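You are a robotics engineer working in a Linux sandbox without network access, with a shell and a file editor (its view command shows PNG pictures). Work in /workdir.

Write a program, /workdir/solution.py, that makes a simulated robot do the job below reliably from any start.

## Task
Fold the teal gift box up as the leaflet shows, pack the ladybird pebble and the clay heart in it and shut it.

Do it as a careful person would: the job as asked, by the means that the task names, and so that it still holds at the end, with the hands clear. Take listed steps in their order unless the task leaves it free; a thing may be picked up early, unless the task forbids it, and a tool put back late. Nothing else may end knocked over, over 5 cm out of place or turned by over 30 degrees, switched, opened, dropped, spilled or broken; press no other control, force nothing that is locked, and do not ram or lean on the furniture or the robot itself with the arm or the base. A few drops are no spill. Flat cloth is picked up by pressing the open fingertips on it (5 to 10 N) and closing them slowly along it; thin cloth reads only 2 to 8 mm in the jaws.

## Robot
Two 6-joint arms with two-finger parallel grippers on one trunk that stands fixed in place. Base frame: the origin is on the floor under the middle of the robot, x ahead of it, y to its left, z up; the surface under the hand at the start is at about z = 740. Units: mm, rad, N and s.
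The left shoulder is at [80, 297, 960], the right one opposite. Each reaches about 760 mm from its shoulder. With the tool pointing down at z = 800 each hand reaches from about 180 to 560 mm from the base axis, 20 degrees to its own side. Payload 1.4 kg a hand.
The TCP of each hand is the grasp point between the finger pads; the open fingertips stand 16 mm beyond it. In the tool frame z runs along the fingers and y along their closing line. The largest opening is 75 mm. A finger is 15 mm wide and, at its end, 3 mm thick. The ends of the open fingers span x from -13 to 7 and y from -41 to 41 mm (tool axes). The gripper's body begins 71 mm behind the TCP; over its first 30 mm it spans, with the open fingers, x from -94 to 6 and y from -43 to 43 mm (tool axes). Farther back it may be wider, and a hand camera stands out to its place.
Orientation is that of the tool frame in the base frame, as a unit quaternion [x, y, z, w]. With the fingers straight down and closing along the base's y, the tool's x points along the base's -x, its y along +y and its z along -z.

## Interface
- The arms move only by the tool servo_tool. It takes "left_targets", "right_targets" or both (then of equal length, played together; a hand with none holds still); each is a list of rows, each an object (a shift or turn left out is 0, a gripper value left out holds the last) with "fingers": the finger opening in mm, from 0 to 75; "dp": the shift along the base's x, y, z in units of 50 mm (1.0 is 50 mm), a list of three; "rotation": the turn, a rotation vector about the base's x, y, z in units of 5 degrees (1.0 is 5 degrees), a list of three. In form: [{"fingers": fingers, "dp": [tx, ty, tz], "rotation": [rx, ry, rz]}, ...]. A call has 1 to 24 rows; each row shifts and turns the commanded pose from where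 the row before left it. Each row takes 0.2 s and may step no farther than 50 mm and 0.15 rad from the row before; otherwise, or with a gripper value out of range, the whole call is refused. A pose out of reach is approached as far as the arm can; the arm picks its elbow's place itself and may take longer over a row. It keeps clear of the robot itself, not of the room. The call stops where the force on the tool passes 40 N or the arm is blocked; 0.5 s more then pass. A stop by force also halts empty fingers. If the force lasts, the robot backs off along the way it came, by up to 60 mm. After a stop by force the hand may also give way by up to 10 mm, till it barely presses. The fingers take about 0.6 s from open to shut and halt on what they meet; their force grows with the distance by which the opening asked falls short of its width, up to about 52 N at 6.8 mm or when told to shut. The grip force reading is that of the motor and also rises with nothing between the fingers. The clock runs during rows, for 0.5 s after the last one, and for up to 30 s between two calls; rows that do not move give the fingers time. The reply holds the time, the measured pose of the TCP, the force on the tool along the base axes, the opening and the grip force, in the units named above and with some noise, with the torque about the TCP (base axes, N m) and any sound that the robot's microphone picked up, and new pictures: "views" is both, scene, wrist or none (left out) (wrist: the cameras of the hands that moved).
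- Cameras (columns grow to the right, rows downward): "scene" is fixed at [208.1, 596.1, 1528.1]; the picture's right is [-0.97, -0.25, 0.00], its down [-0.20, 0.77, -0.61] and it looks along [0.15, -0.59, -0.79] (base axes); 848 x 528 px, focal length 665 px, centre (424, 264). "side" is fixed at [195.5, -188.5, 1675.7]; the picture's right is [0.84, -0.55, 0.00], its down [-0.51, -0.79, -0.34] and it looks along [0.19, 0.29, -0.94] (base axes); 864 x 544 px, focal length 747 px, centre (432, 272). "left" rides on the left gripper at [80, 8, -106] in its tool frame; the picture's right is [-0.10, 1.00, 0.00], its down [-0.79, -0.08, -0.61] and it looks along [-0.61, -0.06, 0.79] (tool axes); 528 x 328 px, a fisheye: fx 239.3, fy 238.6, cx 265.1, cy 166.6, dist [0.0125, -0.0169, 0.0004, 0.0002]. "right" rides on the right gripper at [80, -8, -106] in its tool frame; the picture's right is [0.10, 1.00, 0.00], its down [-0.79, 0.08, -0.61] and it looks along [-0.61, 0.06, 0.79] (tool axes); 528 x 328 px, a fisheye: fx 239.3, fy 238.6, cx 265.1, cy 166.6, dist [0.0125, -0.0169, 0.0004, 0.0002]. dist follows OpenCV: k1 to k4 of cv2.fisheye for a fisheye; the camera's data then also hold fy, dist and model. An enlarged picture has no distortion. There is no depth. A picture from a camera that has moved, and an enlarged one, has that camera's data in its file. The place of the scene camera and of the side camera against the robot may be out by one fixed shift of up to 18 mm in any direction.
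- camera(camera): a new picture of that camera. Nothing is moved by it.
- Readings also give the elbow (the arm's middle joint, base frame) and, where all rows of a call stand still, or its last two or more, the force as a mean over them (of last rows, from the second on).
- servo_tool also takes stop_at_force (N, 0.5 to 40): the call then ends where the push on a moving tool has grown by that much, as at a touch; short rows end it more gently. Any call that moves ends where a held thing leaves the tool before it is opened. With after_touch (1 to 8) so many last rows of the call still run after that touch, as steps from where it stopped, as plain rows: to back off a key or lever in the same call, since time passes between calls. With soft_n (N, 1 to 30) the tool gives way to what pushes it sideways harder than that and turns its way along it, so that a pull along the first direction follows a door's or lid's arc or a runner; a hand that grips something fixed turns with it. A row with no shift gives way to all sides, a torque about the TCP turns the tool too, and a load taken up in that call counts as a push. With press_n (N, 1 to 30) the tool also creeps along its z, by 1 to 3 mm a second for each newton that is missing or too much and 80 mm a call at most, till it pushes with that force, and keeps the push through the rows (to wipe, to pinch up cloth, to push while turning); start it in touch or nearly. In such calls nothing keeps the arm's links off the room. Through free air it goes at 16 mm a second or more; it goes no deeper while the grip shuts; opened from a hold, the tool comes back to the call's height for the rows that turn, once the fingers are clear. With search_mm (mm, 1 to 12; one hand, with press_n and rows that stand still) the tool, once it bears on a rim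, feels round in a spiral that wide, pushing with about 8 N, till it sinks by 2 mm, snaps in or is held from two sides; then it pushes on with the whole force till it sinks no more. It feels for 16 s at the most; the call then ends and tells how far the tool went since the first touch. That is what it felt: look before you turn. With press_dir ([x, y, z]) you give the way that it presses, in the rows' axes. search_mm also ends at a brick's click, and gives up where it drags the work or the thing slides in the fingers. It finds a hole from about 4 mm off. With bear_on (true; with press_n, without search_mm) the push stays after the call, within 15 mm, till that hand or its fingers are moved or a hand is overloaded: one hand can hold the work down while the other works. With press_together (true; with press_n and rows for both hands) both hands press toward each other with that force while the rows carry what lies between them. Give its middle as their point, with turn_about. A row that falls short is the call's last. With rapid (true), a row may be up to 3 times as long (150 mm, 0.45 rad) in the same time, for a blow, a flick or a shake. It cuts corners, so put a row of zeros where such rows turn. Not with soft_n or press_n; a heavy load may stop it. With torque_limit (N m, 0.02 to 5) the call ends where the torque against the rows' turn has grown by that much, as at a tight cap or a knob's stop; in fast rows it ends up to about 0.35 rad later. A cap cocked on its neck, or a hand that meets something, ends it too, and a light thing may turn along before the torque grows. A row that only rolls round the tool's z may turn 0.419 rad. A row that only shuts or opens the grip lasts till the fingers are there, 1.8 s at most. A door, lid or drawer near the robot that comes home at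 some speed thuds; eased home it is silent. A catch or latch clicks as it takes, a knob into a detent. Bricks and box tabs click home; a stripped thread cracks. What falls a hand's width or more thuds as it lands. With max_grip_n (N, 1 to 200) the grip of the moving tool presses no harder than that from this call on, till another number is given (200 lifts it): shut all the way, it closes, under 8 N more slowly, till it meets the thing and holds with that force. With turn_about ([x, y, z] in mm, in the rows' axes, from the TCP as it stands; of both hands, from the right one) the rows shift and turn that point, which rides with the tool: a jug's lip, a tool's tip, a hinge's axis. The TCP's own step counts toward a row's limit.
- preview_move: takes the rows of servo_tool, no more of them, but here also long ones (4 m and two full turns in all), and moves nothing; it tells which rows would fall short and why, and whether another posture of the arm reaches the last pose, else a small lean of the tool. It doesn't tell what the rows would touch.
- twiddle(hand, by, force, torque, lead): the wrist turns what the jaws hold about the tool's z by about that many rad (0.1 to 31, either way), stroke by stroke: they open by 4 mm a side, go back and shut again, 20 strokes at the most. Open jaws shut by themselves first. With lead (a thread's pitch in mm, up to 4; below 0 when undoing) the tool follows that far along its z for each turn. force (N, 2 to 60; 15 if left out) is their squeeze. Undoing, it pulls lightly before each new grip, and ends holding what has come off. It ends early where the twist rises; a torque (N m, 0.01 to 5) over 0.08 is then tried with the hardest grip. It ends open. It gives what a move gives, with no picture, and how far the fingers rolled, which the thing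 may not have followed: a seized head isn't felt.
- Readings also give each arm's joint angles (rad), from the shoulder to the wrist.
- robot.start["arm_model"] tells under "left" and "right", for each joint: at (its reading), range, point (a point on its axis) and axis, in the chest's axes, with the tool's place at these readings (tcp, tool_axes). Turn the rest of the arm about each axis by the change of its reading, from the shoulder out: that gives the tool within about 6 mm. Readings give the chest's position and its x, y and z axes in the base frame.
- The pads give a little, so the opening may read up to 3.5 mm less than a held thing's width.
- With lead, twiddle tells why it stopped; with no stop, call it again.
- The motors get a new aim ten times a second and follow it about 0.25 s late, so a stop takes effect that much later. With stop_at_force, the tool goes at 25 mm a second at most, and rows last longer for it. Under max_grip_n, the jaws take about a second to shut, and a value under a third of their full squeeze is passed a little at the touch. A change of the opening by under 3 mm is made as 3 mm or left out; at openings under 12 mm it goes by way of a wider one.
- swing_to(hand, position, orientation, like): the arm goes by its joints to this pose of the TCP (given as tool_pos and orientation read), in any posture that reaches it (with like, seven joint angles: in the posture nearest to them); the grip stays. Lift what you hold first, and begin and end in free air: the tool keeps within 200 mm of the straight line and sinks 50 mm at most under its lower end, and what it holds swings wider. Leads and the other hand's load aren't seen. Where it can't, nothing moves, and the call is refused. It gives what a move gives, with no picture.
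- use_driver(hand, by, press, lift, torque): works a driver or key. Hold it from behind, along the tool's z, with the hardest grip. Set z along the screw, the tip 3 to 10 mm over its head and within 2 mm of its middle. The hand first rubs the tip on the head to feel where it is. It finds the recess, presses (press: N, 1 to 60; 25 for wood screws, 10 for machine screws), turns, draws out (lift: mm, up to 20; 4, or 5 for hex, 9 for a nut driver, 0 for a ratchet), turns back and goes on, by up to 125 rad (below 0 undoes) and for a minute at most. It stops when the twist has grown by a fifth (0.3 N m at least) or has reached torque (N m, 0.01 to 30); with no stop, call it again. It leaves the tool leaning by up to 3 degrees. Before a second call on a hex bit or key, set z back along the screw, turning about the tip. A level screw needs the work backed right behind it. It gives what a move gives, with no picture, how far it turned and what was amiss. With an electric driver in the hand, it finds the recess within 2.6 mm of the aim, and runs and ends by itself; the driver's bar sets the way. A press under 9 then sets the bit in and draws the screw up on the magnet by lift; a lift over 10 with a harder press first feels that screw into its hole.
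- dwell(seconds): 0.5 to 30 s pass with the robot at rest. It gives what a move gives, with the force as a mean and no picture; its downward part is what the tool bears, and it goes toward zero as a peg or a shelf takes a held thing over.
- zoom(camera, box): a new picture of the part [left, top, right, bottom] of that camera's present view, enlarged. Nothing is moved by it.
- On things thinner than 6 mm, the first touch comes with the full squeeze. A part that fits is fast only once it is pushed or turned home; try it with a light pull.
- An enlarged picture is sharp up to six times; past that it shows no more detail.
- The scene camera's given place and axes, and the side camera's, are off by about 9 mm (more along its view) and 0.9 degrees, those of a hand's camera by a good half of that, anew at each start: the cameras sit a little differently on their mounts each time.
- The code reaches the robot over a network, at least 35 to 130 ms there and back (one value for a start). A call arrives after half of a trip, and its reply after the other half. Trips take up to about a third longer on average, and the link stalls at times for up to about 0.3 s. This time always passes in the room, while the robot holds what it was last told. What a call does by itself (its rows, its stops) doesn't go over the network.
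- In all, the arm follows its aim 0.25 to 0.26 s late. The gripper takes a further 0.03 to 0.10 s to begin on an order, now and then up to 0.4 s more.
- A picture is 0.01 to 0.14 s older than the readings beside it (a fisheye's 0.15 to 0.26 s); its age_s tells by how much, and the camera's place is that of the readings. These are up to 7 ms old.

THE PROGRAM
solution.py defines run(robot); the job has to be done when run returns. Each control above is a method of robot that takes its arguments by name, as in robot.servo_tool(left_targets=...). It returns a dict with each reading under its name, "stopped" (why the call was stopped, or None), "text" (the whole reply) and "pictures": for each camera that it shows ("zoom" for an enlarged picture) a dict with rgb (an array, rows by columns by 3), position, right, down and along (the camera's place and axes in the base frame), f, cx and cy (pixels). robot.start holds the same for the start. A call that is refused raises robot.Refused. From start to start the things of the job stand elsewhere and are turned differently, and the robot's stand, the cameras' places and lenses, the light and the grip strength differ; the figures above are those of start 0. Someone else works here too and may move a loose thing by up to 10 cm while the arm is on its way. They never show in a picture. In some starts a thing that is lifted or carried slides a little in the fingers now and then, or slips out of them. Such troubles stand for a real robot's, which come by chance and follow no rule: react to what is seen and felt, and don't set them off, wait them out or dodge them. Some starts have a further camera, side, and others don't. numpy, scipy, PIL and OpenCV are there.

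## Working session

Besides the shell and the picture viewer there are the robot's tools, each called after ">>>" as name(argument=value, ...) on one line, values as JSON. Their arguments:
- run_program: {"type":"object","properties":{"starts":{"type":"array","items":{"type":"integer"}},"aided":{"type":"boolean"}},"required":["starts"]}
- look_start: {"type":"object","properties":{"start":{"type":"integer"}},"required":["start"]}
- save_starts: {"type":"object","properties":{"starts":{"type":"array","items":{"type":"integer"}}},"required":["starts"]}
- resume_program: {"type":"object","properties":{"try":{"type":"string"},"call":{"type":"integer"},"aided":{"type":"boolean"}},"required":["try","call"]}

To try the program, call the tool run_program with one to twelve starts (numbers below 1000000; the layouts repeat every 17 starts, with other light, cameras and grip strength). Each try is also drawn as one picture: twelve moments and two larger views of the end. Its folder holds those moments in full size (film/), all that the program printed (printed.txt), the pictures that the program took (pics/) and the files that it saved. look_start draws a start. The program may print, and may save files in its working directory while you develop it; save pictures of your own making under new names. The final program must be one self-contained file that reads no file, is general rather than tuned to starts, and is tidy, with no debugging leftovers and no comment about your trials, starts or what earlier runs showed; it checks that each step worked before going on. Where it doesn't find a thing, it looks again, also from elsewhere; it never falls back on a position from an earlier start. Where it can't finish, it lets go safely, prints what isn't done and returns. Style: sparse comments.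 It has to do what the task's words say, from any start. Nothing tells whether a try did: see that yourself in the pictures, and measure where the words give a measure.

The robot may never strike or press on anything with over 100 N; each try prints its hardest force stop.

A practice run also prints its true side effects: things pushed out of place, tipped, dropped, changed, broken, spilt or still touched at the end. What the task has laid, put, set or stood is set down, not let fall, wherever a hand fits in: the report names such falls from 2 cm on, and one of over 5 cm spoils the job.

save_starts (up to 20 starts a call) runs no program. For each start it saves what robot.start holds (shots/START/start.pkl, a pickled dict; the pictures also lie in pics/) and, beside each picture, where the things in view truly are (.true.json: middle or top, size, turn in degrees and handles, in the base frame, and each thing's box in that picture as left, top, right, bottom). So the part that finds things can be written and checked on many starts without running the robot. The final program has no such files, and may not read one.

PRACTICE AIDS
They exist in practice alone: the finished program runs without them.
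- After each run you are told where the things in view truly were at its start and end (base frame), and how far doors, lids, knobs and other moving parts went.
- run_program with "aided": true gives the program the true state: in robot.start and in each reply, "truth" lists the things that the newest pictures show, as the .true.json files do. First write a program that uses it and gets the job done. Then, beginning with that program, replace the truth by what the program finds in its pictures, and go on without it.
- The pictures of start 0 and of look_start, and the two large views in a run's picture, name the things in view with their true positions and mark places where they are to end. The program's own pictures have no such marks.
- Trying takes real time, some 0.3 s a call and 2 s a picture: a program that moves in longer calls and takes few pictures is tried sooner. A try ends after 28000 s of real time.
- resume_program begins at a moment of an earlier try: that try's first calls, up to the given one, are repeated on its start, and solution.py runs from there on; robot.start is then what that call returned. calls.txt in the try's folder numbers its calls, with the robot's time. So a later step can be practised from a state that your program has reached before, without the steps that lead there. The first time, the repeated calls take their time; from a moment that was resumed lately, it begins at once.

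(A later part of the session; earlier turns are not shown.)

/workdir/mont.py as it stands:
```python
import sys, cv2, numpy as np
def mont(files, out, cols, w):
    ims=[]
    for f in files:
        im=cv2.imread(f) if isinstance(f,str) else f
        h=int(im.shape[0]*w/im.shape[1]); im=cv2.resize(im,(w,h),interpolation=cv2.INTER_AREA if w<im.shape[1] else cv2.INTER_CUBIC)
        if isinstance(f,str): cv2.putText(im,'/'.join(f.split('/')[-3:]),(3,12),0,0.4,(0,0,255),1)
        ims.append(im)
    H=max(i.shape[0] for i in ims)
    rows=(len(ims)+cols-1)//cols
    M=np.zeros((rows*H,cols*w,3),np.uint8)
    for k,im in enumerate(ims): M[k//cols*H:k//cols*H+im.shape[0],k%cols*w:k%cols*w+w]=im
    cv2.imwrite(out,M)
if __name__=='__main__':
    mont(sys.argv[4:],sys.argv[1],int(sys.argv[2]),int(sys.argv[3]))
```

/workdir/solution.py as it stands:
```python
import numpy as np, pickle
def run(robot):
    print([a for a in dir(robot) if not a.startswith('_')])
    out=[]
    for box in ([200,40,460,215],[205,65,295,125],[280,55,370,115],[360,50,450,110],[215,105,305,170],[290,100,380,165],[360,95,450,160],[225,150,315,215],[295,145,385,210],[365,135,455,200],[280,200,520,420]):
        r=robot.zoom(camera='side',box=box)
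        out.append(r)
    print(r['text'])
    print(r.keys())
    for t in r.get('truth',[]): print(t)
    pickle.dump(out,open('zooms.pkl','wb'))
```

View /workdir/v/rect.png

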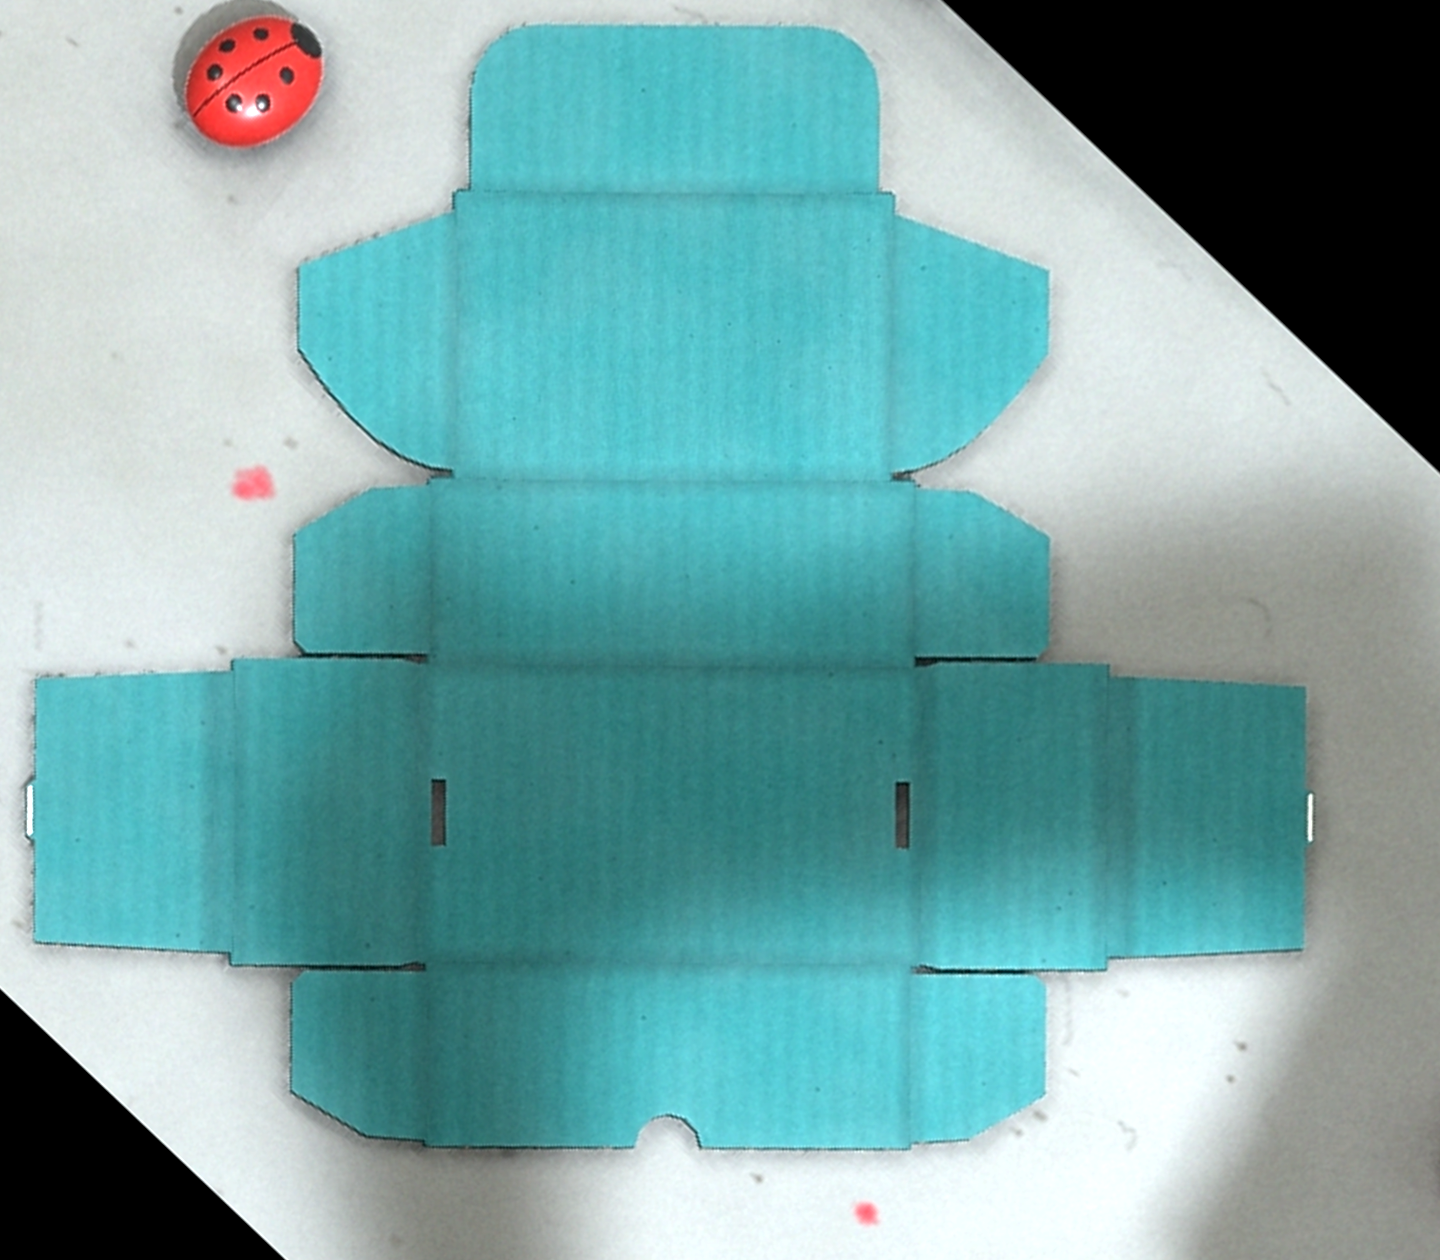

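```bash
cd /workdir; mkdir -p dev
cat > dev/kin.py <<'E'
import numpy as np
from scipy.spatial.transform import Rotation as Rot

def rot(v):
    return Rot.from_rotvec(v).as_matrix()

class Chain:
    def __init__(self, model, chest):
        keep = [0, 1, 3, 4, 5, 6]
        self.at = np.array(model['at'])[keep]
        self.range = np.array(model['range'])[keep]
        self.point = np.array(model['point'])[keep] + chest
        self.axis = np.array(model['axis'])[keep]
        self.axis /= np.linalg.norm(self.axis, axis=1)[:, None]
        self.tcp = np.array(model['tcp']) + chest
        self.axes = Rot.from_matrix(np.array(model['tool_axes']).T).as_matrix()

    def forward(self, q):
        R, t = np.eye(3), np.zeros(3)
        points, axes = [], []
        turns = Rot.from_rotvec(self.axis * (q - self.at)[:, None]).as_matrix()
        for p, a, Q in zip(self.point, self.axis, turns):
            points.append(R @ p + t); axes.append(R @ a)
            t = t + R @ (p - Q @ p); R = R @ Q
        return R @ self.tcp + t, R @ self.axes, np.array(points), np.array(axes)

    def inverse(self, p, R, q=None):
        q = self.at.copy() if q is None else q.copy()
        for _ in range(60):
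            tp, tR, pts, ax = self.forward(q)
            e = np.r_[p - tp, 200 * Rot.from_matrix(R @ tR.T).as_rotvec()]
            if np.linalg.norm(e) < .05: break
            J = np.c_[np.cross(ax, tp - pts), 200 * ax].T
            d = np.linalg.solve(J.T @ J + 30 * np.eye(6), J.T @ e)
            q = np.clip(q + d * min(1, .4 / np.abs(d).max()), *self.range.T)
        return q, np.linalg.norm(e)
E
cat > dev/base0.py <<'E'
import numpy as np, pickle, cv2
from scipy.spatial.transform import Rotation as Rot
np.set_printoptions(precision=1, suppress=True, linewidth=200)
def rot(v): return Rot.from_rotvec(v).as_matrix()
def rz(d): return rot([0,0,np.radians(d)])
def ry(d): return rot([0,np.radians(d),0])
def rx(d): return rot([np.radians(d),0,0])
DOWN=np.diag([-1.,1,-1])
LOG=[]
class Bot:
    def __init__(s, robot):
        s.r=robot; s.last=robot.start; s.cmd={h:s.pose(h) for h in ('left','right')}; s.n=0; s.truth={}
        s.note(robot.start)
    def note(s,r):
        for t in r.get('truth',[]): s.truth[t['name'].replace('teal gift box ','')]=dict(t,n=s.n)
    def pose(s,h): return np.array(s.last[h+'_tool_pos']), Rot.from_quat(s.last[h+'_orientation']).as_matrix()
    def call(s,name,**kw):
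        r=getattr(s.r,name)(**kw); s.n+=1
        if 'left_tool_pos' in r: s.last=r
        s.note(r)
        LOG.append(dict(n=s.n,name=name,cmd=dict(s.cmd),r={k:v for k,v in r.items() if k!='pictures'}))
        if r.get('stopped'): print('  stopped:',r['stopped'])
        for l in r['text'].split('\n'):
            if 'sound' in l or 'click' in l: print('  ',l)
        return r
    def go(s,left=None,right=None,step=30,turn=.13,fl=None,fr=None,still=0,**kw):
        paths={h:(p if isinstance(p,list) else [p]) for h,p in (('left',left),('right',right)) if p is not None}
        rows={h:[] for h in paths}
        for k in range(max(map(len,paths.values()))):
            d={}
            for h,p in paths.items():
                P,R=p[min(k,len(p)-1)]; P=np.array(P,float)
                d[h]=(P-s.cmd[h][0],Rot.from_matrix(R@s.cmd[h][1].T).as_rotvec()); s.cmd[h]=(P,R)
            n=int(max(1,*[np.ceil(max(np.linalg.norm(a)/step,np.linalg.norm(b)/turn)) for a,b in d.values()]))
            for h,(a,b) in d.items(): rows[h]+=[dict(dp=(a/n/50).tolist(),rotation=(np.degrees(b)/n/5).tolist()) for _ in range(n)]
        for h in rows: rows[h]+=[dict(dp=[0,0,0]) for _ in range(still)]
        for h,f in (('left',fl),('right',fr)):
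            if f is not None: rows[h][0]['fingers']=f
        N=len(next(iter(rows.values())))
        for i in range(0,N,24):
            k=dict(kw)
            if i+24<N: k.pop('views',None)
            r=s.call('servo_tool',**{h+'_targets':v[i:i+24] for h,v in rows.items()},**k)
            if r['stopped']:
                for h in rows: s.cmd[h]=s.pose(h)
                break
        return r
    def show(s,tag='',hands=('left','right')):
        for h in hands:
            p,R=s.pose(h)
            print(s.n,tag,h,'t',s.last['time'],'p',p,'err',p-s.cmd[h][0],np.degrees(Rot.from_matrix(R@s.cmd[h][1].T).as_rotvec()),'F',s.last[h+'_wrist_force'],'o',s.last[h+'_opening'])
    def angles(s,tag=''):
        b=s.truth['teal gift box']
        print(s.n,tag,'box',b['centre'],b['yaw'],b['tilt'],{k:t['now'] for k,t in s.truth.items() if 'now' in t and t['n']==s.n and abs(t['now'])>0.9})
def run(robot):
    try: main(Bot(robot))
    finally: pickle.dump(LOG,open('log.pkl','wb'))
E
cat > dev/e1.py <<'E'
def zoom_at(b,cam,p,w):
    c=b.r.start['pictures'][cam]; d=np.array(p)-c['position']; z=d@c['along']
    u=d@c['right']/z*c['f']+c['cx']; v=d@c['down']/z*c['f']+c['cy']; k=w/2*c['f']/z
    return b.call('zoom',camera=cam,box=[int(u-k),int(v-k*.63),int(u+k),int(v+k*.63)])
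def main(b):
    b.show('start')
    r=b.go(left=([300,200,950],DOWN),right=([300,-200,950],DOWN)); b.show('a'); print(r['text'])
    for i in range(3):
        b.go(left=b.cmd['left'],right=b.cmd['right']); b.show('still')
    for i in range(6):
        b.go(left=([300+2*i+2,200,950],DOWN),right=([300,-200,952+2*i],DOWN)); b.show('small')
    b.go(left=([380,110,1000],rz(-40)@ry(-90)@DOWN),right=([380,-110,1000],rz(40)@ry(-90)@DOWN@rz(90)),fl=30,fr=0); b.show('hor')
    for cam in ('scene','side'):
        for h in ('left','right'):
            p,R=b.pose(h); zoom_at(b,cam,p-R[:,2]*80,420); zoom_at(b,cam,p-R[:,2]*20,170)
    r=b.go(left=b.cmd['left'],right=b.cmd['right'],views='both')
    r=b.call('zoom',camera='right',box=[150,90,380,234]); print(r['text'],{k:v for k,v in r['pictures']['zoom'].items() if k!='rgb'})
    r=b.call('zoom',camera='left',box=[0,0,528,328]); print(r['text'],{k:v for k,v in r['pictures']['zoom'].items() if k!='rgb'})
    r=b.call('zoom',camera='left',box=[0,50,264,214]); print(r['text'],{k:v for k,v in r['pictures']['zoom'].items() if k!='rgb'})
E
cat dev/base0.py dev/e1.py > solution.py
```

```text
(no output)
```

>>> run_program(starts=[7], aided=true)

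```text
start 7: the program ran to its end; ended at 13 s after 23 calls; force stops 0; side effects: none; picture: runs/003_start7/film.png
truly, at the start (base frame, mm): teal gift box middle [364.0, -8.0, 741.0], turned -98.0 degrees; ladybird pebble middle [286.0, 249.0, 751.0], turned -126.0 degrees; teal gift box inside top [368.0, -8.0, 743.0], turned -98.0 degrees; clay heart middle [290.0, -398.0, 748.0], turned -104.0 degrees; teal gift box right inner wall middle [340.0, -187.0, 741.0], turned to -0.0 degrees (shut 90.0, open 0.0); teal gift box right wall top middle [345.0, -154.0, 741.0], turned to -0.0 degrees (shut 90.0, open 0.0); teal gift box right outer wall middle [349.0, -121.0, 741.0], turned to -0.0 degrees (shut 90.0, open 0.0); teal gift box right back ear middle [428.0, -118.0, 741.0], turned to 0.0 degrees (shut 90.0, open 0.0); teal gift box right lid wing middle [507.0, -122.0, 741.0], turned to 0.0 degrees (shut 90.0, open 0.0); teal gift box right front ear middle [273.0, -98.0, 741.0], turned to -0.0 degrees (shut 90.0, open 0.0); teal gift box left front ear middle [300.0, 103.0, 741.0], turned to -0.0 degrees (shut 90.0, open 0.0); teal gift box front wall middle [286.0, 3.0, 741.0], turned to 0.0 degrees (shut 90.0, open 0.0); teal gift box back wall middle [443.0, -18.0, 741.0], turned to -0.0 degrees (shut 90.0, open 0.0); teal gift box left outer wall middle [379.0, 105.0, 741.0], turned to -0.0 degrees (shut 90.0, open 0.0); teal gift box left wall top middle [384.0, 139.0, 741.0], turned to -0.0 degrees (shut 90.0, open 0.0); teal gift box lid middle [520.0, -28.0, 741.0], turned to -0.0 degrees (shut 90.0, open 0.0)
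truly, at the end (base frame, mm): teal gift box middle [364.0, -8.0, 741.0], turned -98.0 degrees; ladybird pebble middle [286.0, 249.0, 751.0], turned -126.0 degrees; teal gift box inside top [368.0, -8.0, 743.0], turned -98.0 degrees; clay heart middle [290.0, -398.0, 748.0], turned -104.0 degrees; teal gift box right outer wall middle [349.0, -121.0, 741.0], turned to -0.0 degrees (shut 90.0, open 0.0); teal gift box right back ear middle [428.0, -118.0, 741.0], turned to 0.0 degrees (shut 90.0, open 0.0); teal gift box right wall top middle [345.0, -154.0, 741.0], turned to -0.0 degrees (shut 90.0, open 0.0); teal gift box left outer wall middle [379.0, 105.0, 741.0], turned to -0.0 degrees (shut 90.0, open 0.0); teal gift box left wall top middle [384.0, 139.0, 741.0], turned to -0.0 degrees (shut 90.0, open 0.0); teal gift box right inner wall middle [340.0, -187.0, 741.0], turned to -0.0 degrees (shut 90.0, open 0.0); teal gift box left inner wall middle [388.0, 172.0, 741.0], turned to -0.0 degrees (shut 90.0, open 0.0); teal gift box left back ear middle [455.0, 82.0, 741.0], turned to 0.0 degrees (shut 90.0, open 0.0); teal gift box left front ear middle [300.0, 103.0, 741.0], turned to -0.0 degrees (shut 90.0, open 0.0); teal gift box back wall middle [443.0, -18.0, 741.0], turned to -0.0 degrees (shut 90.0, open 0.0); teal gift box right front ear middle [273.0, -98.0, 741.0], turned to -0.0 degrees (shut 90.0, open 0.0); teal gift box right lid wing middle [507.0, -122.0, 741.0], turned to 0.0 degrees (shut 90.0, open 0.0)
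truly, parts that move: teal gift box right inner wall turns from 90 (shut) to 0 (open) degrees: -0 at the start, -0 to -0 on the way, -0 at the end; teal gift box right wall top turns from 90 (shut) to 0 (open) degrees: -0 at the start, -0 to -0 on the way, -0 at the end; teal gift box right outer wall turns from 90 (shut) to 0 (open) degrees: -0 at the start, -0 to -0 on the way, -0 at the end; teal gift box right back ear turns from 90 (shut) to 0 (open) degrees: 0 at the start, 0 to 0 on the way, 0 at the end; teal gift box right lid wing turns from 90 (shut) to 0 (open) degrees: 0 at the start, 0 to 0 on the way, 0 at the end; teal gift box right front ear turns from 90 (shut) to 0 (open) degrees: -0 at the start, -0 to -0 on the way, -0 at the end; teal gift box left front ear turns from 90 (shut) to 0 (open) degrees: -0 at the start, -0 to -0 on the way, -0 at the end; teal gift box front wall turns from 90 (shut) to 0 (open) degrees: 0 at the start, 0 to 0 on the way, 0 at the end
rr [ 0.9 -0.5 -0.6] [0.2 0.3 0.2] F [3.3, -0.1, 0.9] o 75.0
4 still left t 3.8 p [300.8 198.6 950.1] err [ 0.8 -1.4  0.1] [0.  0.2 0.2] F [3.0, -1.2, 1.7] o 75.0
4 still right t 3.8 p [ 300.9 -200.5  949.4] err [ 0.9 -0.5 -0.6] [0.2 0.3 0.2] F [3.2, -0.2, 1.4] o 75.0
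5 small left t 4.6 p [301.1 198.8 950. ] err [-0.9 -1.2  0. ] [0.  0.2 0.2] F [0.4, -1.4, 0.5] o 75.0
5 small right t 4.6 p [ 300.4 -200.4  949.9] err [ 0.4 -0.4 -2.1] [0.2 0.5 0.1] F [2.4, -0.4, -0.2] o 75.0
6 small left t 5.3 p [301.4 199.8 949.9] err [-2.6 -0.2 -0.1] [0.  0.2 0.2] F [-2.1, -0.6, -0.3] o 75.0
6 small right t 5.3 p [ 299.8 -200.9  950.1] err [-0.2 -0.9 -3.9] [0.1 0.5 0.1] F [1.2, 0.7, -2.1] o 75.0
7 small left t 6.1 p [302.9 200.3 950.1] err [-3.1  0.3  0.1] [0.  0.1 0.2] F [-4.5, 0.3, -0.1] o 75.0
7 small right t 6.1 p [ 299.4 -200.9  951.5] err [-0.6 -0.9 -4.5] [0.  0.7 0.1] F [1.1, -0.7, -2.1] o 75.0
8 small left t 6.8 p [305.1 199.8 950.2] err [-2.9 -0.2  0.2] [-0.1  0.1  0.2] F [-4.3, 1.3, -1.3] o 75.0
8 small right t 6.8 p [ 299.3 -200.9  954. ] err [-0.7 -0.9 -4. ] [0.1 0.5 0.1] F [-1.7, -1.6, -2.0] o 75.0
9 small left t 7.6 p [308.  199.2 950.5] err [-2.  -0.8  0.5] [-0.1  0.   0.2] F [-3.5, 0.7, -1.1] o 75.0
9 small right t 7.6 p [ 299.  -201.   955.8] err [-1.  -1.  -4.2] [0.1 0.6 0.1] F [0.6, 0.4, -1.0] o 75.0
10 small left t 8.3 p [310.5 199.4 950.5] err [-1.5 -0.6  0.5] [-0.1 -0.1  0.2] F [-5.8, 1.2, -2.1] o 75.0
10 small right t 8.3 p [ 299.7 -200.7  958.2] err [-0.3 -0.7 -3.8] [0.1 0.5 0.1] F [-0.7, 0.0, -2.0] o 75.0
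11 hor left t 11.7 p [ 381.7  109.8 1004.1] err [ 1.7 -0.2  4.1] [-0.3  0.1  0.2] F [-1.0, -0.9, 2.3] o 30.2
11 hor right t 11.7 p [ 381.7 -111.5 1002.5] err [ 1.7 -1.5  2.5] [-0.2 -0.7  0.1] F [-0.2, -0.1, 3.3] o 0.0
2.04 times; it has an f, cx and cy of its own {'position': array([ 249.1, -118.7,  994. ]), 'right': array([-0.1,  0.1,  1. ]), 'down': array([ 0. , -1. ,  0.1]), 'along': array([1. , 0. , 0.1]), 'f': 487.9, 'cx': 264.1, 'cy': 275.0, 'age_s': 0.219}
0.51 times; it has an f, cx and cy of its own {'position': array([306.2, 184.3, 925.4]), 'right': array([0.6, 0.8, 0.1]), 'down': array([-0.5,  0.3,  0.8]), 'along': array([ 0.6, -0.6,  0.6]), 'f': 123.1, 'cx': 263.8, 'cy': 263.8, 'age_s': 0.235}
0.51 times; it has an f, cx and cy of its own {'position': array([306.2, 184.3, 925.4]), 'right': array([0.6, 0.8, 0.1]), 'down': array([-0.5,  0.3,  0.8]), 'along': array([ 0.6, -0.6,  0.6]), 'f': 123.1, 'cx': 263.8, 'cy': 263.8, 'age_s': 0.251}
```

```bash
cd /workdir; cat runs/003*/printed.txt; ls runs/003*/pics/*.png
```

```text
0 start left t 0.0 p [ 258.1   84.7 1018.6] err [0. 0. 0.] [0. 0. 0.] F [0.3, 0.6, -0.2] o 75.0
0 start right t 0.0 p [ 381.6 -216.1  952.1] err [0. 0. 0.] [0. 0. 0.] F [0.0, -0.1, 0.0] o 75.0
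1 a left t 1.6 p [300.9 198.6 950. ] err [ 0.9 -1.4  0. ] [0.  0.2 0.2] F [2.7, -2.5, 1.6] o 75.0
1 a right t 1.6 p [ 301.1 -200.5  949.4] err [ 1.1 -0.5 -0.6] [0.2 0.3 0.1] F [4.1, -0.3, 1.8] o 75.0
time: 1.6
left_tool_pos: [300.9, 198.6, 950.0]
left_orientation: [-0.002, 1.0, 0.0, -0.002]
left_wrist_force: [2.7, -2.5, 1.6]
left_moment: [-0.03, 0.05, 0.07]
left_opening: 75.0
left_gripper_force: 0.1
left_joint angles: [0.34, 0.126, 0.0, 1.812, 1.208, 1.569, 0.342]
left_elbow: [110.1, 282.0, 1222.1]
right_tool_pos: [301.1, -200.5, 949.4]
right_orientation: [-0.001, 1.0, 0.002, -0.003]
right_wrist_force: [4.1, -0.3, 1.8]
right_moment: [0.02, 0.04, 0.05]
right_opening: 75.0
right_gripper_force: 0.0
right_joint angles: [0.333, 0.124, 0.0, 1.815, 1.206, 1.567, 0.332]
right_elbow: [110.2, -282.9, 1222.1]
left joints allow a turn about the tool's z of: [2.443, -1.745]
right joints allow a turn about the tool's z of: [1.745, -2.443]
chest position: [0.0, -0.1, 960.0]
chest axes: [[1.0, 0.0, 0.0], [0.0, 1.0, 0.0], [0.0, 0.0, 1.0]]
2 still left t 2.3 p [300.8 198.6 950.1] err [ 0.8 -1.4  0.1] [0.  0.2 0.2] F [2.7, -2.3, 1.1] o 75.0
2 still right t 2.3 p [ 300.9 -200.5  949.4] err [ 0.9 -0.5 -0.6] [0.2 0.3 0.2] F [2.6, 0.6, 1.0] o 75.0
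3 still left t 3.1 p [300.8 198.6 950.1] err [ 0.8 -1.4  0.1] [0.  0.2 0.2] F [3.3, -1.7, 0.9] o 75.0
3 still right t 3.1 p [ 300.9 -200.5  949.4] err [ 0.9 -0.5 -0.6] [0.2 0.3 0.2] F [3.3, -0.1, 0.9] o 75.0
4 still left t 3.8 p [300.8 198.6 950.1] err [ 0.8 -1.4  0.1] [0.  0.2 0.2] F [3.0, -1.2, 1.7] o 75.0
4 still right t 3.8 p [ 300.9 -200.5  949.4] err [ 0.9 -0.5 -0.6] [0.2 0.3 0.2] F [3.2, -0.2, 1.4] o 75.0
5 small left t 4.6 p [301.1 198.8 950. ] err [-0.9 -1.2  0. ] [0.  0.2 0.2] F [0.4, -1.4, 0.5] o 75.0
5 small right t 4.6 p [ 300.4 -200.4  949.9] err [ 0.4 -0.4 -2.1] [0.2 0.5 0.1] F [2.4, -0.4, -0.2] o 75.0
6 small left t 5.3 p [301.4 199.8 949.9] err [-2.6 -0.2 -0.1] [0.  0.2 0.2] F [-2.1, -0.6, -0.3] o 75.0
6 small right t 5.3 p [ 299.8 -200.9  950.1] err [-0.2 -0.9 -3.9] [0.1 0.5 0.1] F [1.2, 0.7, -2.1] o 75.0
7 small left t 6.1 p [302.9 200.3 950.1] err [-3.1  0.3  0.1] [0.  0.1 0.2] F [-4.5, 0.3, -0.1] o 75.0
7 small right t 6.1 p [ 299.4 -200.9  951.5] err [-0.6 -0.9 -4.5] [0.  0.7 0.1] F [1.1, -0.7, -2.1] o 75.0
8 small left t 6.8 p [305.1 199.8 950.2] err [-2.9 -0.2  0.2] [-0.1  0.1  0.2] F [-4.3, 1.3, -1.3] o 75.0
8 small right t 6.8 p [ 299.3 -200.9  954. ] err [-0.7 -0.9 -4. ] [0.1 0.5 0.1] F [-1.7, -1.6, -2.0] o 75.0
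9 small left t 7.6 p [308.  199.2 950.5] err [-2.  -0.8  0.5] [-0.1  0.   0.2] F [-3.5, 0.7, -1.1] o 75.0
9 small right t 7.6 p [ 299.  -201.   955.8] err [-1.  -1.  -4.2] [0.1 0.6 0.1] F [0.6, 0.4, -1.0] o 75.0
10 small left t 8.3 p [310.5 199.4 950.5] err [-1.5 -0.6  0.5] [-0.1 -0.1  0.2] F [-5.8, 1.2, -2.1] o 75.0
10 small right t 8.3 p [ 299.7 -200.7  958.2] err [-0.3 -0.7 -3.8] [0.1 0.5 0.1] F [-0.7, 0.0, -2.0] o 75.0
11 hor left t 11.7 p [ 381.7  109.8 1004.1] err [ 1.7 -0.2  4.1] [-0.3  0.1  0.2] F [-1.0, -0.9, 2.3] o 30.2
11 hor right t 11.7 p [ 381.7 -111.5 1002.5] err [ 1.7 -1.5  2.5] [-0.2 -0.7  0.1] F [-0.2, -0.1, 3.3] o 0.0
2.04 times; it has an f, cx and cy of its own {'position': array([ 249.1, -118.7,  994. ]), 'right': array([-0.1,  0.1,  1. ]), 'down': array([ 0. , -1. ,  0.1]), 'along': array([1. , 0. , 0.1]), 'f': 487.9, 'cx': 264.1, 'cy': 275.0, 'age_s': 0.219}
0.51 times; it has an f, cx and cy of its own {'position': array([306.2, 184.3, 925.4]), 'right': array([0.6, 0.8, 0.1]), 'down': array([-0.5,  0.3,  0.8]), 'along': array([ 0.6, -0.6,  0.6]), 'f': 123.1, 'cx': 263.8, 'cy': 263.8, 'age_s': 0.235}
0.51 times; it has an f, cx and cy of its own {'position': array([306.2, 184.3, 925.4]), 'right': array([0.6, 0.8, 0.1]), 'down': array([-0.5,  0.3,  0.8]), 'along': array([ 0.6, -0.6,  0.6]), 'f': 123.1, 'cx': 263.8, 'cy': 263.8, 'age_s': 0.251}
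runs/003_start7/pics/000_left.png
runs/003_start7/pics/000_right.png
runs/003_start7/pics/000_scene.png
runs/003_start7/pics/000_side.png
runs/003_start7/pics/014_zoom.png
runs/003_start7/pics/015_zoom.png
runs/003_start7/pics/016_zoom.png
runs/003_start7/pics/017_zoom.png
runs/003_start7/pics/018_zoom.png
runs/003_start7/pics/019_zoom.png
runs/003_start7/pics/020_zoom.png
runs/003_start7/pics/021_zoom.png
runs/003_start7/pics/022_left.png
runs/003_start7/pics/022_right.png
runs/003_start7/pics/022_scene.png
runs/003_start7/pics/023_zoom.png
runs/003_start7/pics/024_zoom.png
runs/003_start7/pics/025_zoom.png
```

```bash
cd /workdir; python3 mont.py v/m.png 3 640 runs/003_start7/pics/01[4-9]_zoom.png runs/003_start7/pics/02[01]_zoom.png runs/003_start7/pics/022_left.png runs/003_start7/pics/022_right.png runs/003_start7/pics/02[34]_zoom.png
```

```text
(no output)
```

View /workdir/v/m.png

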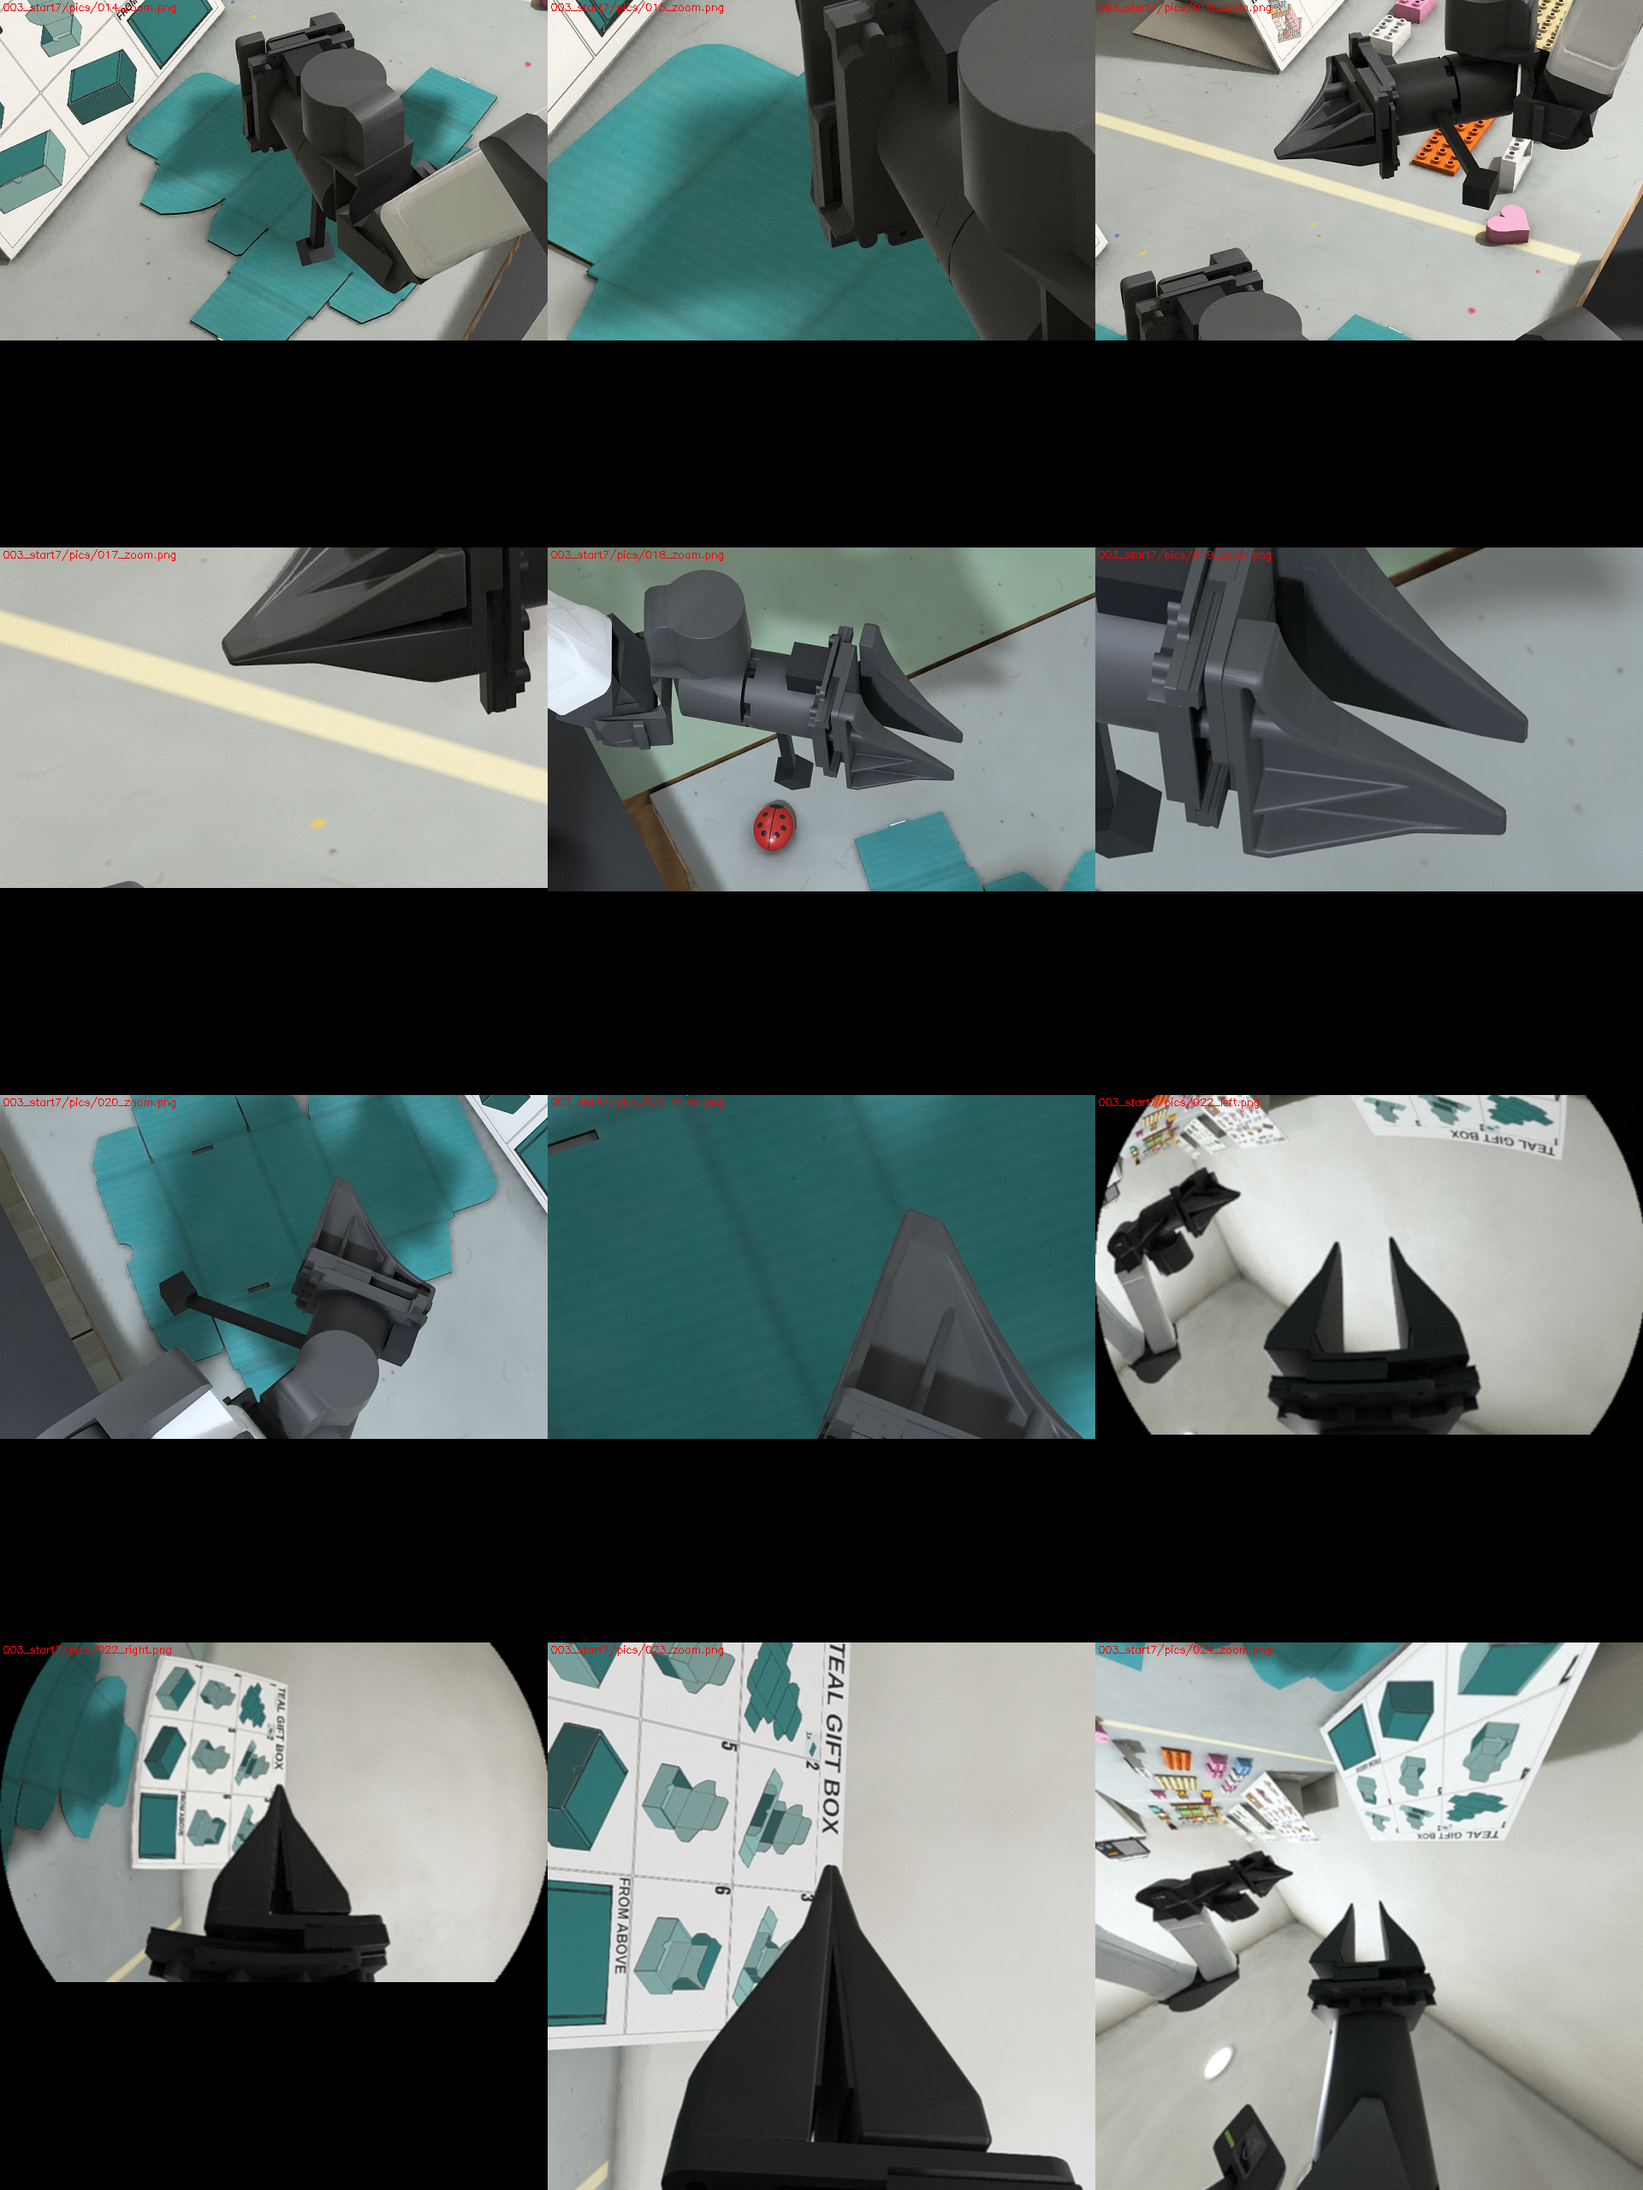

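```bash
cd /workdir; cat > dev/util.py <<'E'
import numpy as np, json, cv2, pickle, glob
from scipy.spatial.transform import Rotation as Rot
np.set_printoptions(precision=1, suppress=True, linewidth=200)
def pic(f):
    c={k:(np.array(v) if isinstance(v,list) else v) for k,v in json.load(open(f[:-4]+'.json')).items()}
    c['rgb']=cv2.imread(f)[...,::-1].copy(); return c
def proj(c,P):
    d=np.array(P)-c['position']; x,y,z=d@c['right'],d@c['down'],d@c['along']
    if c.get('model')=='fisheye':
        r=np.hypot(x,y)+1e-9; t=np.arctan2(r,z); k=c['dist']; t=t*(1+k[0]*t**2+k[1]*t**4+k[2]*t**6+k[3]*t**8)
        return np.stack([x/r*t*c['f']+c['cx'],y/r*t*c['fy']+c['cy']],-1)
    return np.stack([x/z*c['f']+c['cx'],y/z*c['f']+c['cy']],-1)
E
cat > t3.py <<'E'
import sys; sys.path.insert(0,'dev')
from util import *
L=pickle.load(open('runs/003_start7/log.pkl','rb'))
r=L[10]['r']; p=np.array(r['right_tool_pos']); R=Rot.from_quat(r['right_orientation']).as_matrix()
c=pic('runs/003_start7/pics/020_zoom.png'); print(R.T@(c['position']-p))
s=4
X,Z=np.meshgrid(np.arange(-130,120,1/s),np.arange(-190,50,1/s))
uv=proj(c,np.stack([X,0*X,Z],-1)@R.T+p).astype('f4')
im=cv2.remap(c['rgb'][...,::-1].copy(),uv[...,0],uv[...,1],cv2.INTER_CUBIC); im=np.clip(im*2.,0,255).astype('u1')
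for x in range(-120,120,20): cv2.line(im,((x+130)*s,0),((x+130)*s,2000),(0,255,255),1); cv2.putText(im,str(x),((x+130)*s,12),0,.4,(0,0,255))
for z in range(-180,50,20): cv2.line(im,(0,(z+190)*s),(2000,(z+190)*s),(0,255,255),1); cv2.putText(im,str(z),(0,(z+190)*s),0,.4,(0,0,255))
cv2.imwrite('v/m.png',im)
E
python3 t3.py; cat runs/003_start7/calls.txt | head -30 | cut -c1-200
```

```text
[ -70.6 1041.  -461.5]
1 1.6 s servo_tool
2 2.3 s servo_tool
3 3.1 s servo_tool
4 3.8 s servo_tool
5 4.6 s servo_tool
6 5.3 s servo_tool
7 6.1 s servo_tool
8 6.8 s servo_tool
9 7.6 s servo_tool
10 8.3 s servo_tool
11 11.7 s servo_tool
12 11.7 s zoom
13 11.8 s zoom
14 11.8 s zoom
15 11.8 s zoom
16 11.9 s zoom
17 12.0 s zoom
18 12.0 s zoom
19 12.1 s zoom
20 12.8 s servo_tool
21 12.9 s zoom
22 12.9 s zoom
23 13.0 s zoom
```

View /workdir/v/m.png

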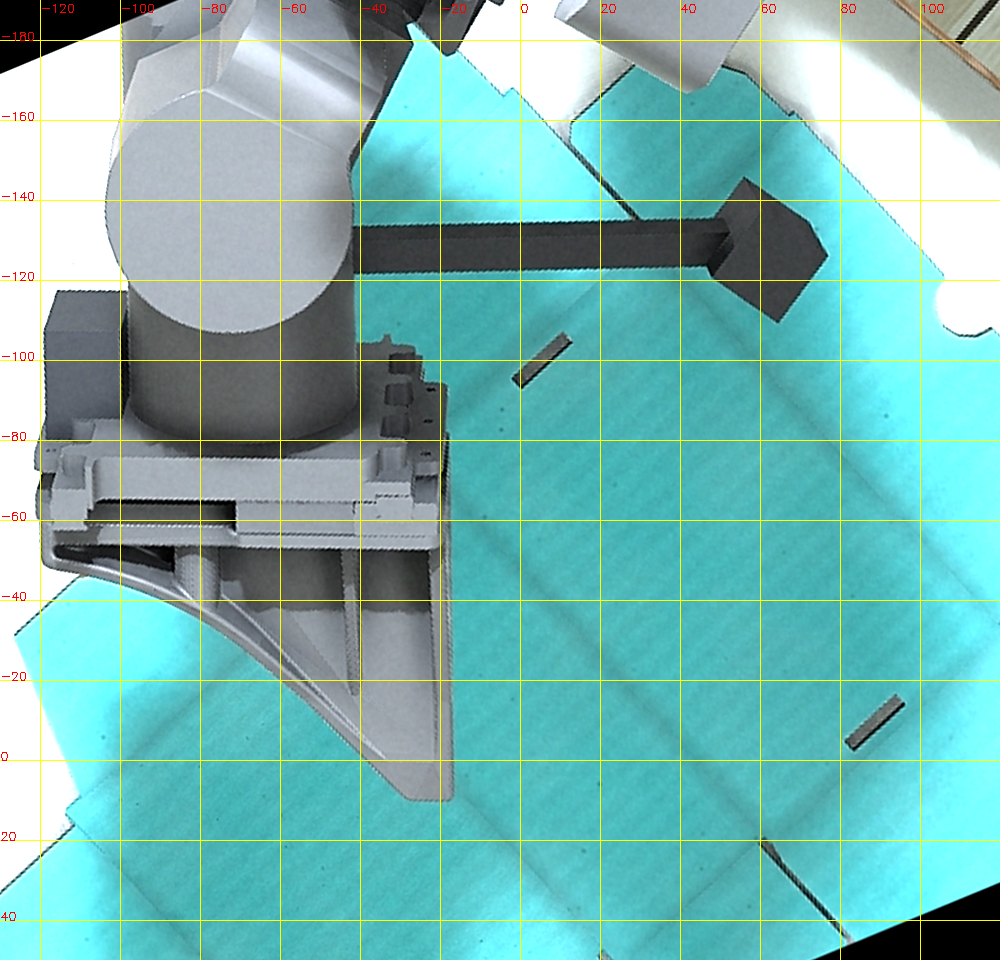

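```bash
cd /workdir; python3 - <<'E'
s=open('dev/base0.py').read()
s=s.replace("LOG=[]\n","LOG=[]\nimport builtins\n_out=open('out.txt','w')\ndef print(*a): builtins.print(*a,file=_out,flush=True)\n")
open('dev/base0.py','w').write(s)
E
cat > dev/e2.py <<'E'
def main(b):
    rng=np.random.default_rng(1)
    park={'left':([250,420,960],DOWN),'right':([250,-420,960],DOWN)}
    b.go(**park)
    c=np.array(b.truth['teal gift box']['centre'])
    shots=[]
    for h,sg in (('left',1),('right',-1)):
        ch=Chain(b.r.start['arm_model'][h],np.array([0,0,960.]))
        k=0
        while k<22:
            p=c+[rng.uniform(-90,90),sg*rng.uniform(-60,170),rng.uniform(50,200)]
            R=rz(-sg*rng.uniform(-10,100))@ry(-rng.uniform(-10,45))@DOWN
            R=R@rz(rng.uniform(-80,80))
            q,e=ch.inverse(p,R,np.array([.5,.4,1.5,1.,1.57,0]))
            if e>1 or np.min(np.abs(q[:,None]-ch.range))<.1: continue
            cam=p+R@[80,0,-106]; d=R@[-.4,0,.9]
            if cam[2]<840 or d[2]>-.5: continue
            hit=cam+d*(743-cam[2])/d[2]
            if np.linalg.norm(hit-c)>150: continue
            if Rot.from_matrix(R@b.cmd[h][1].T).magnitude()>2: continue
            b.go(**{h:(p,R),'f'+h[0]:[75,0,40][k%3]},still=3,views='wrist'); k+=1
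            shots.append((h,b.cmd[h],b.last))
        b.go(**{h:[(b.cmd[h][0]*[1,1,0]+[0,0,950],DOWN),park[h]]})
    pickle.dump((b.r.start,shots),open('cal.pkl','wb'))
E
cat dev/base0.py dev/kin.py dev/e2.py > solution.py
```

```text
(no output)
```

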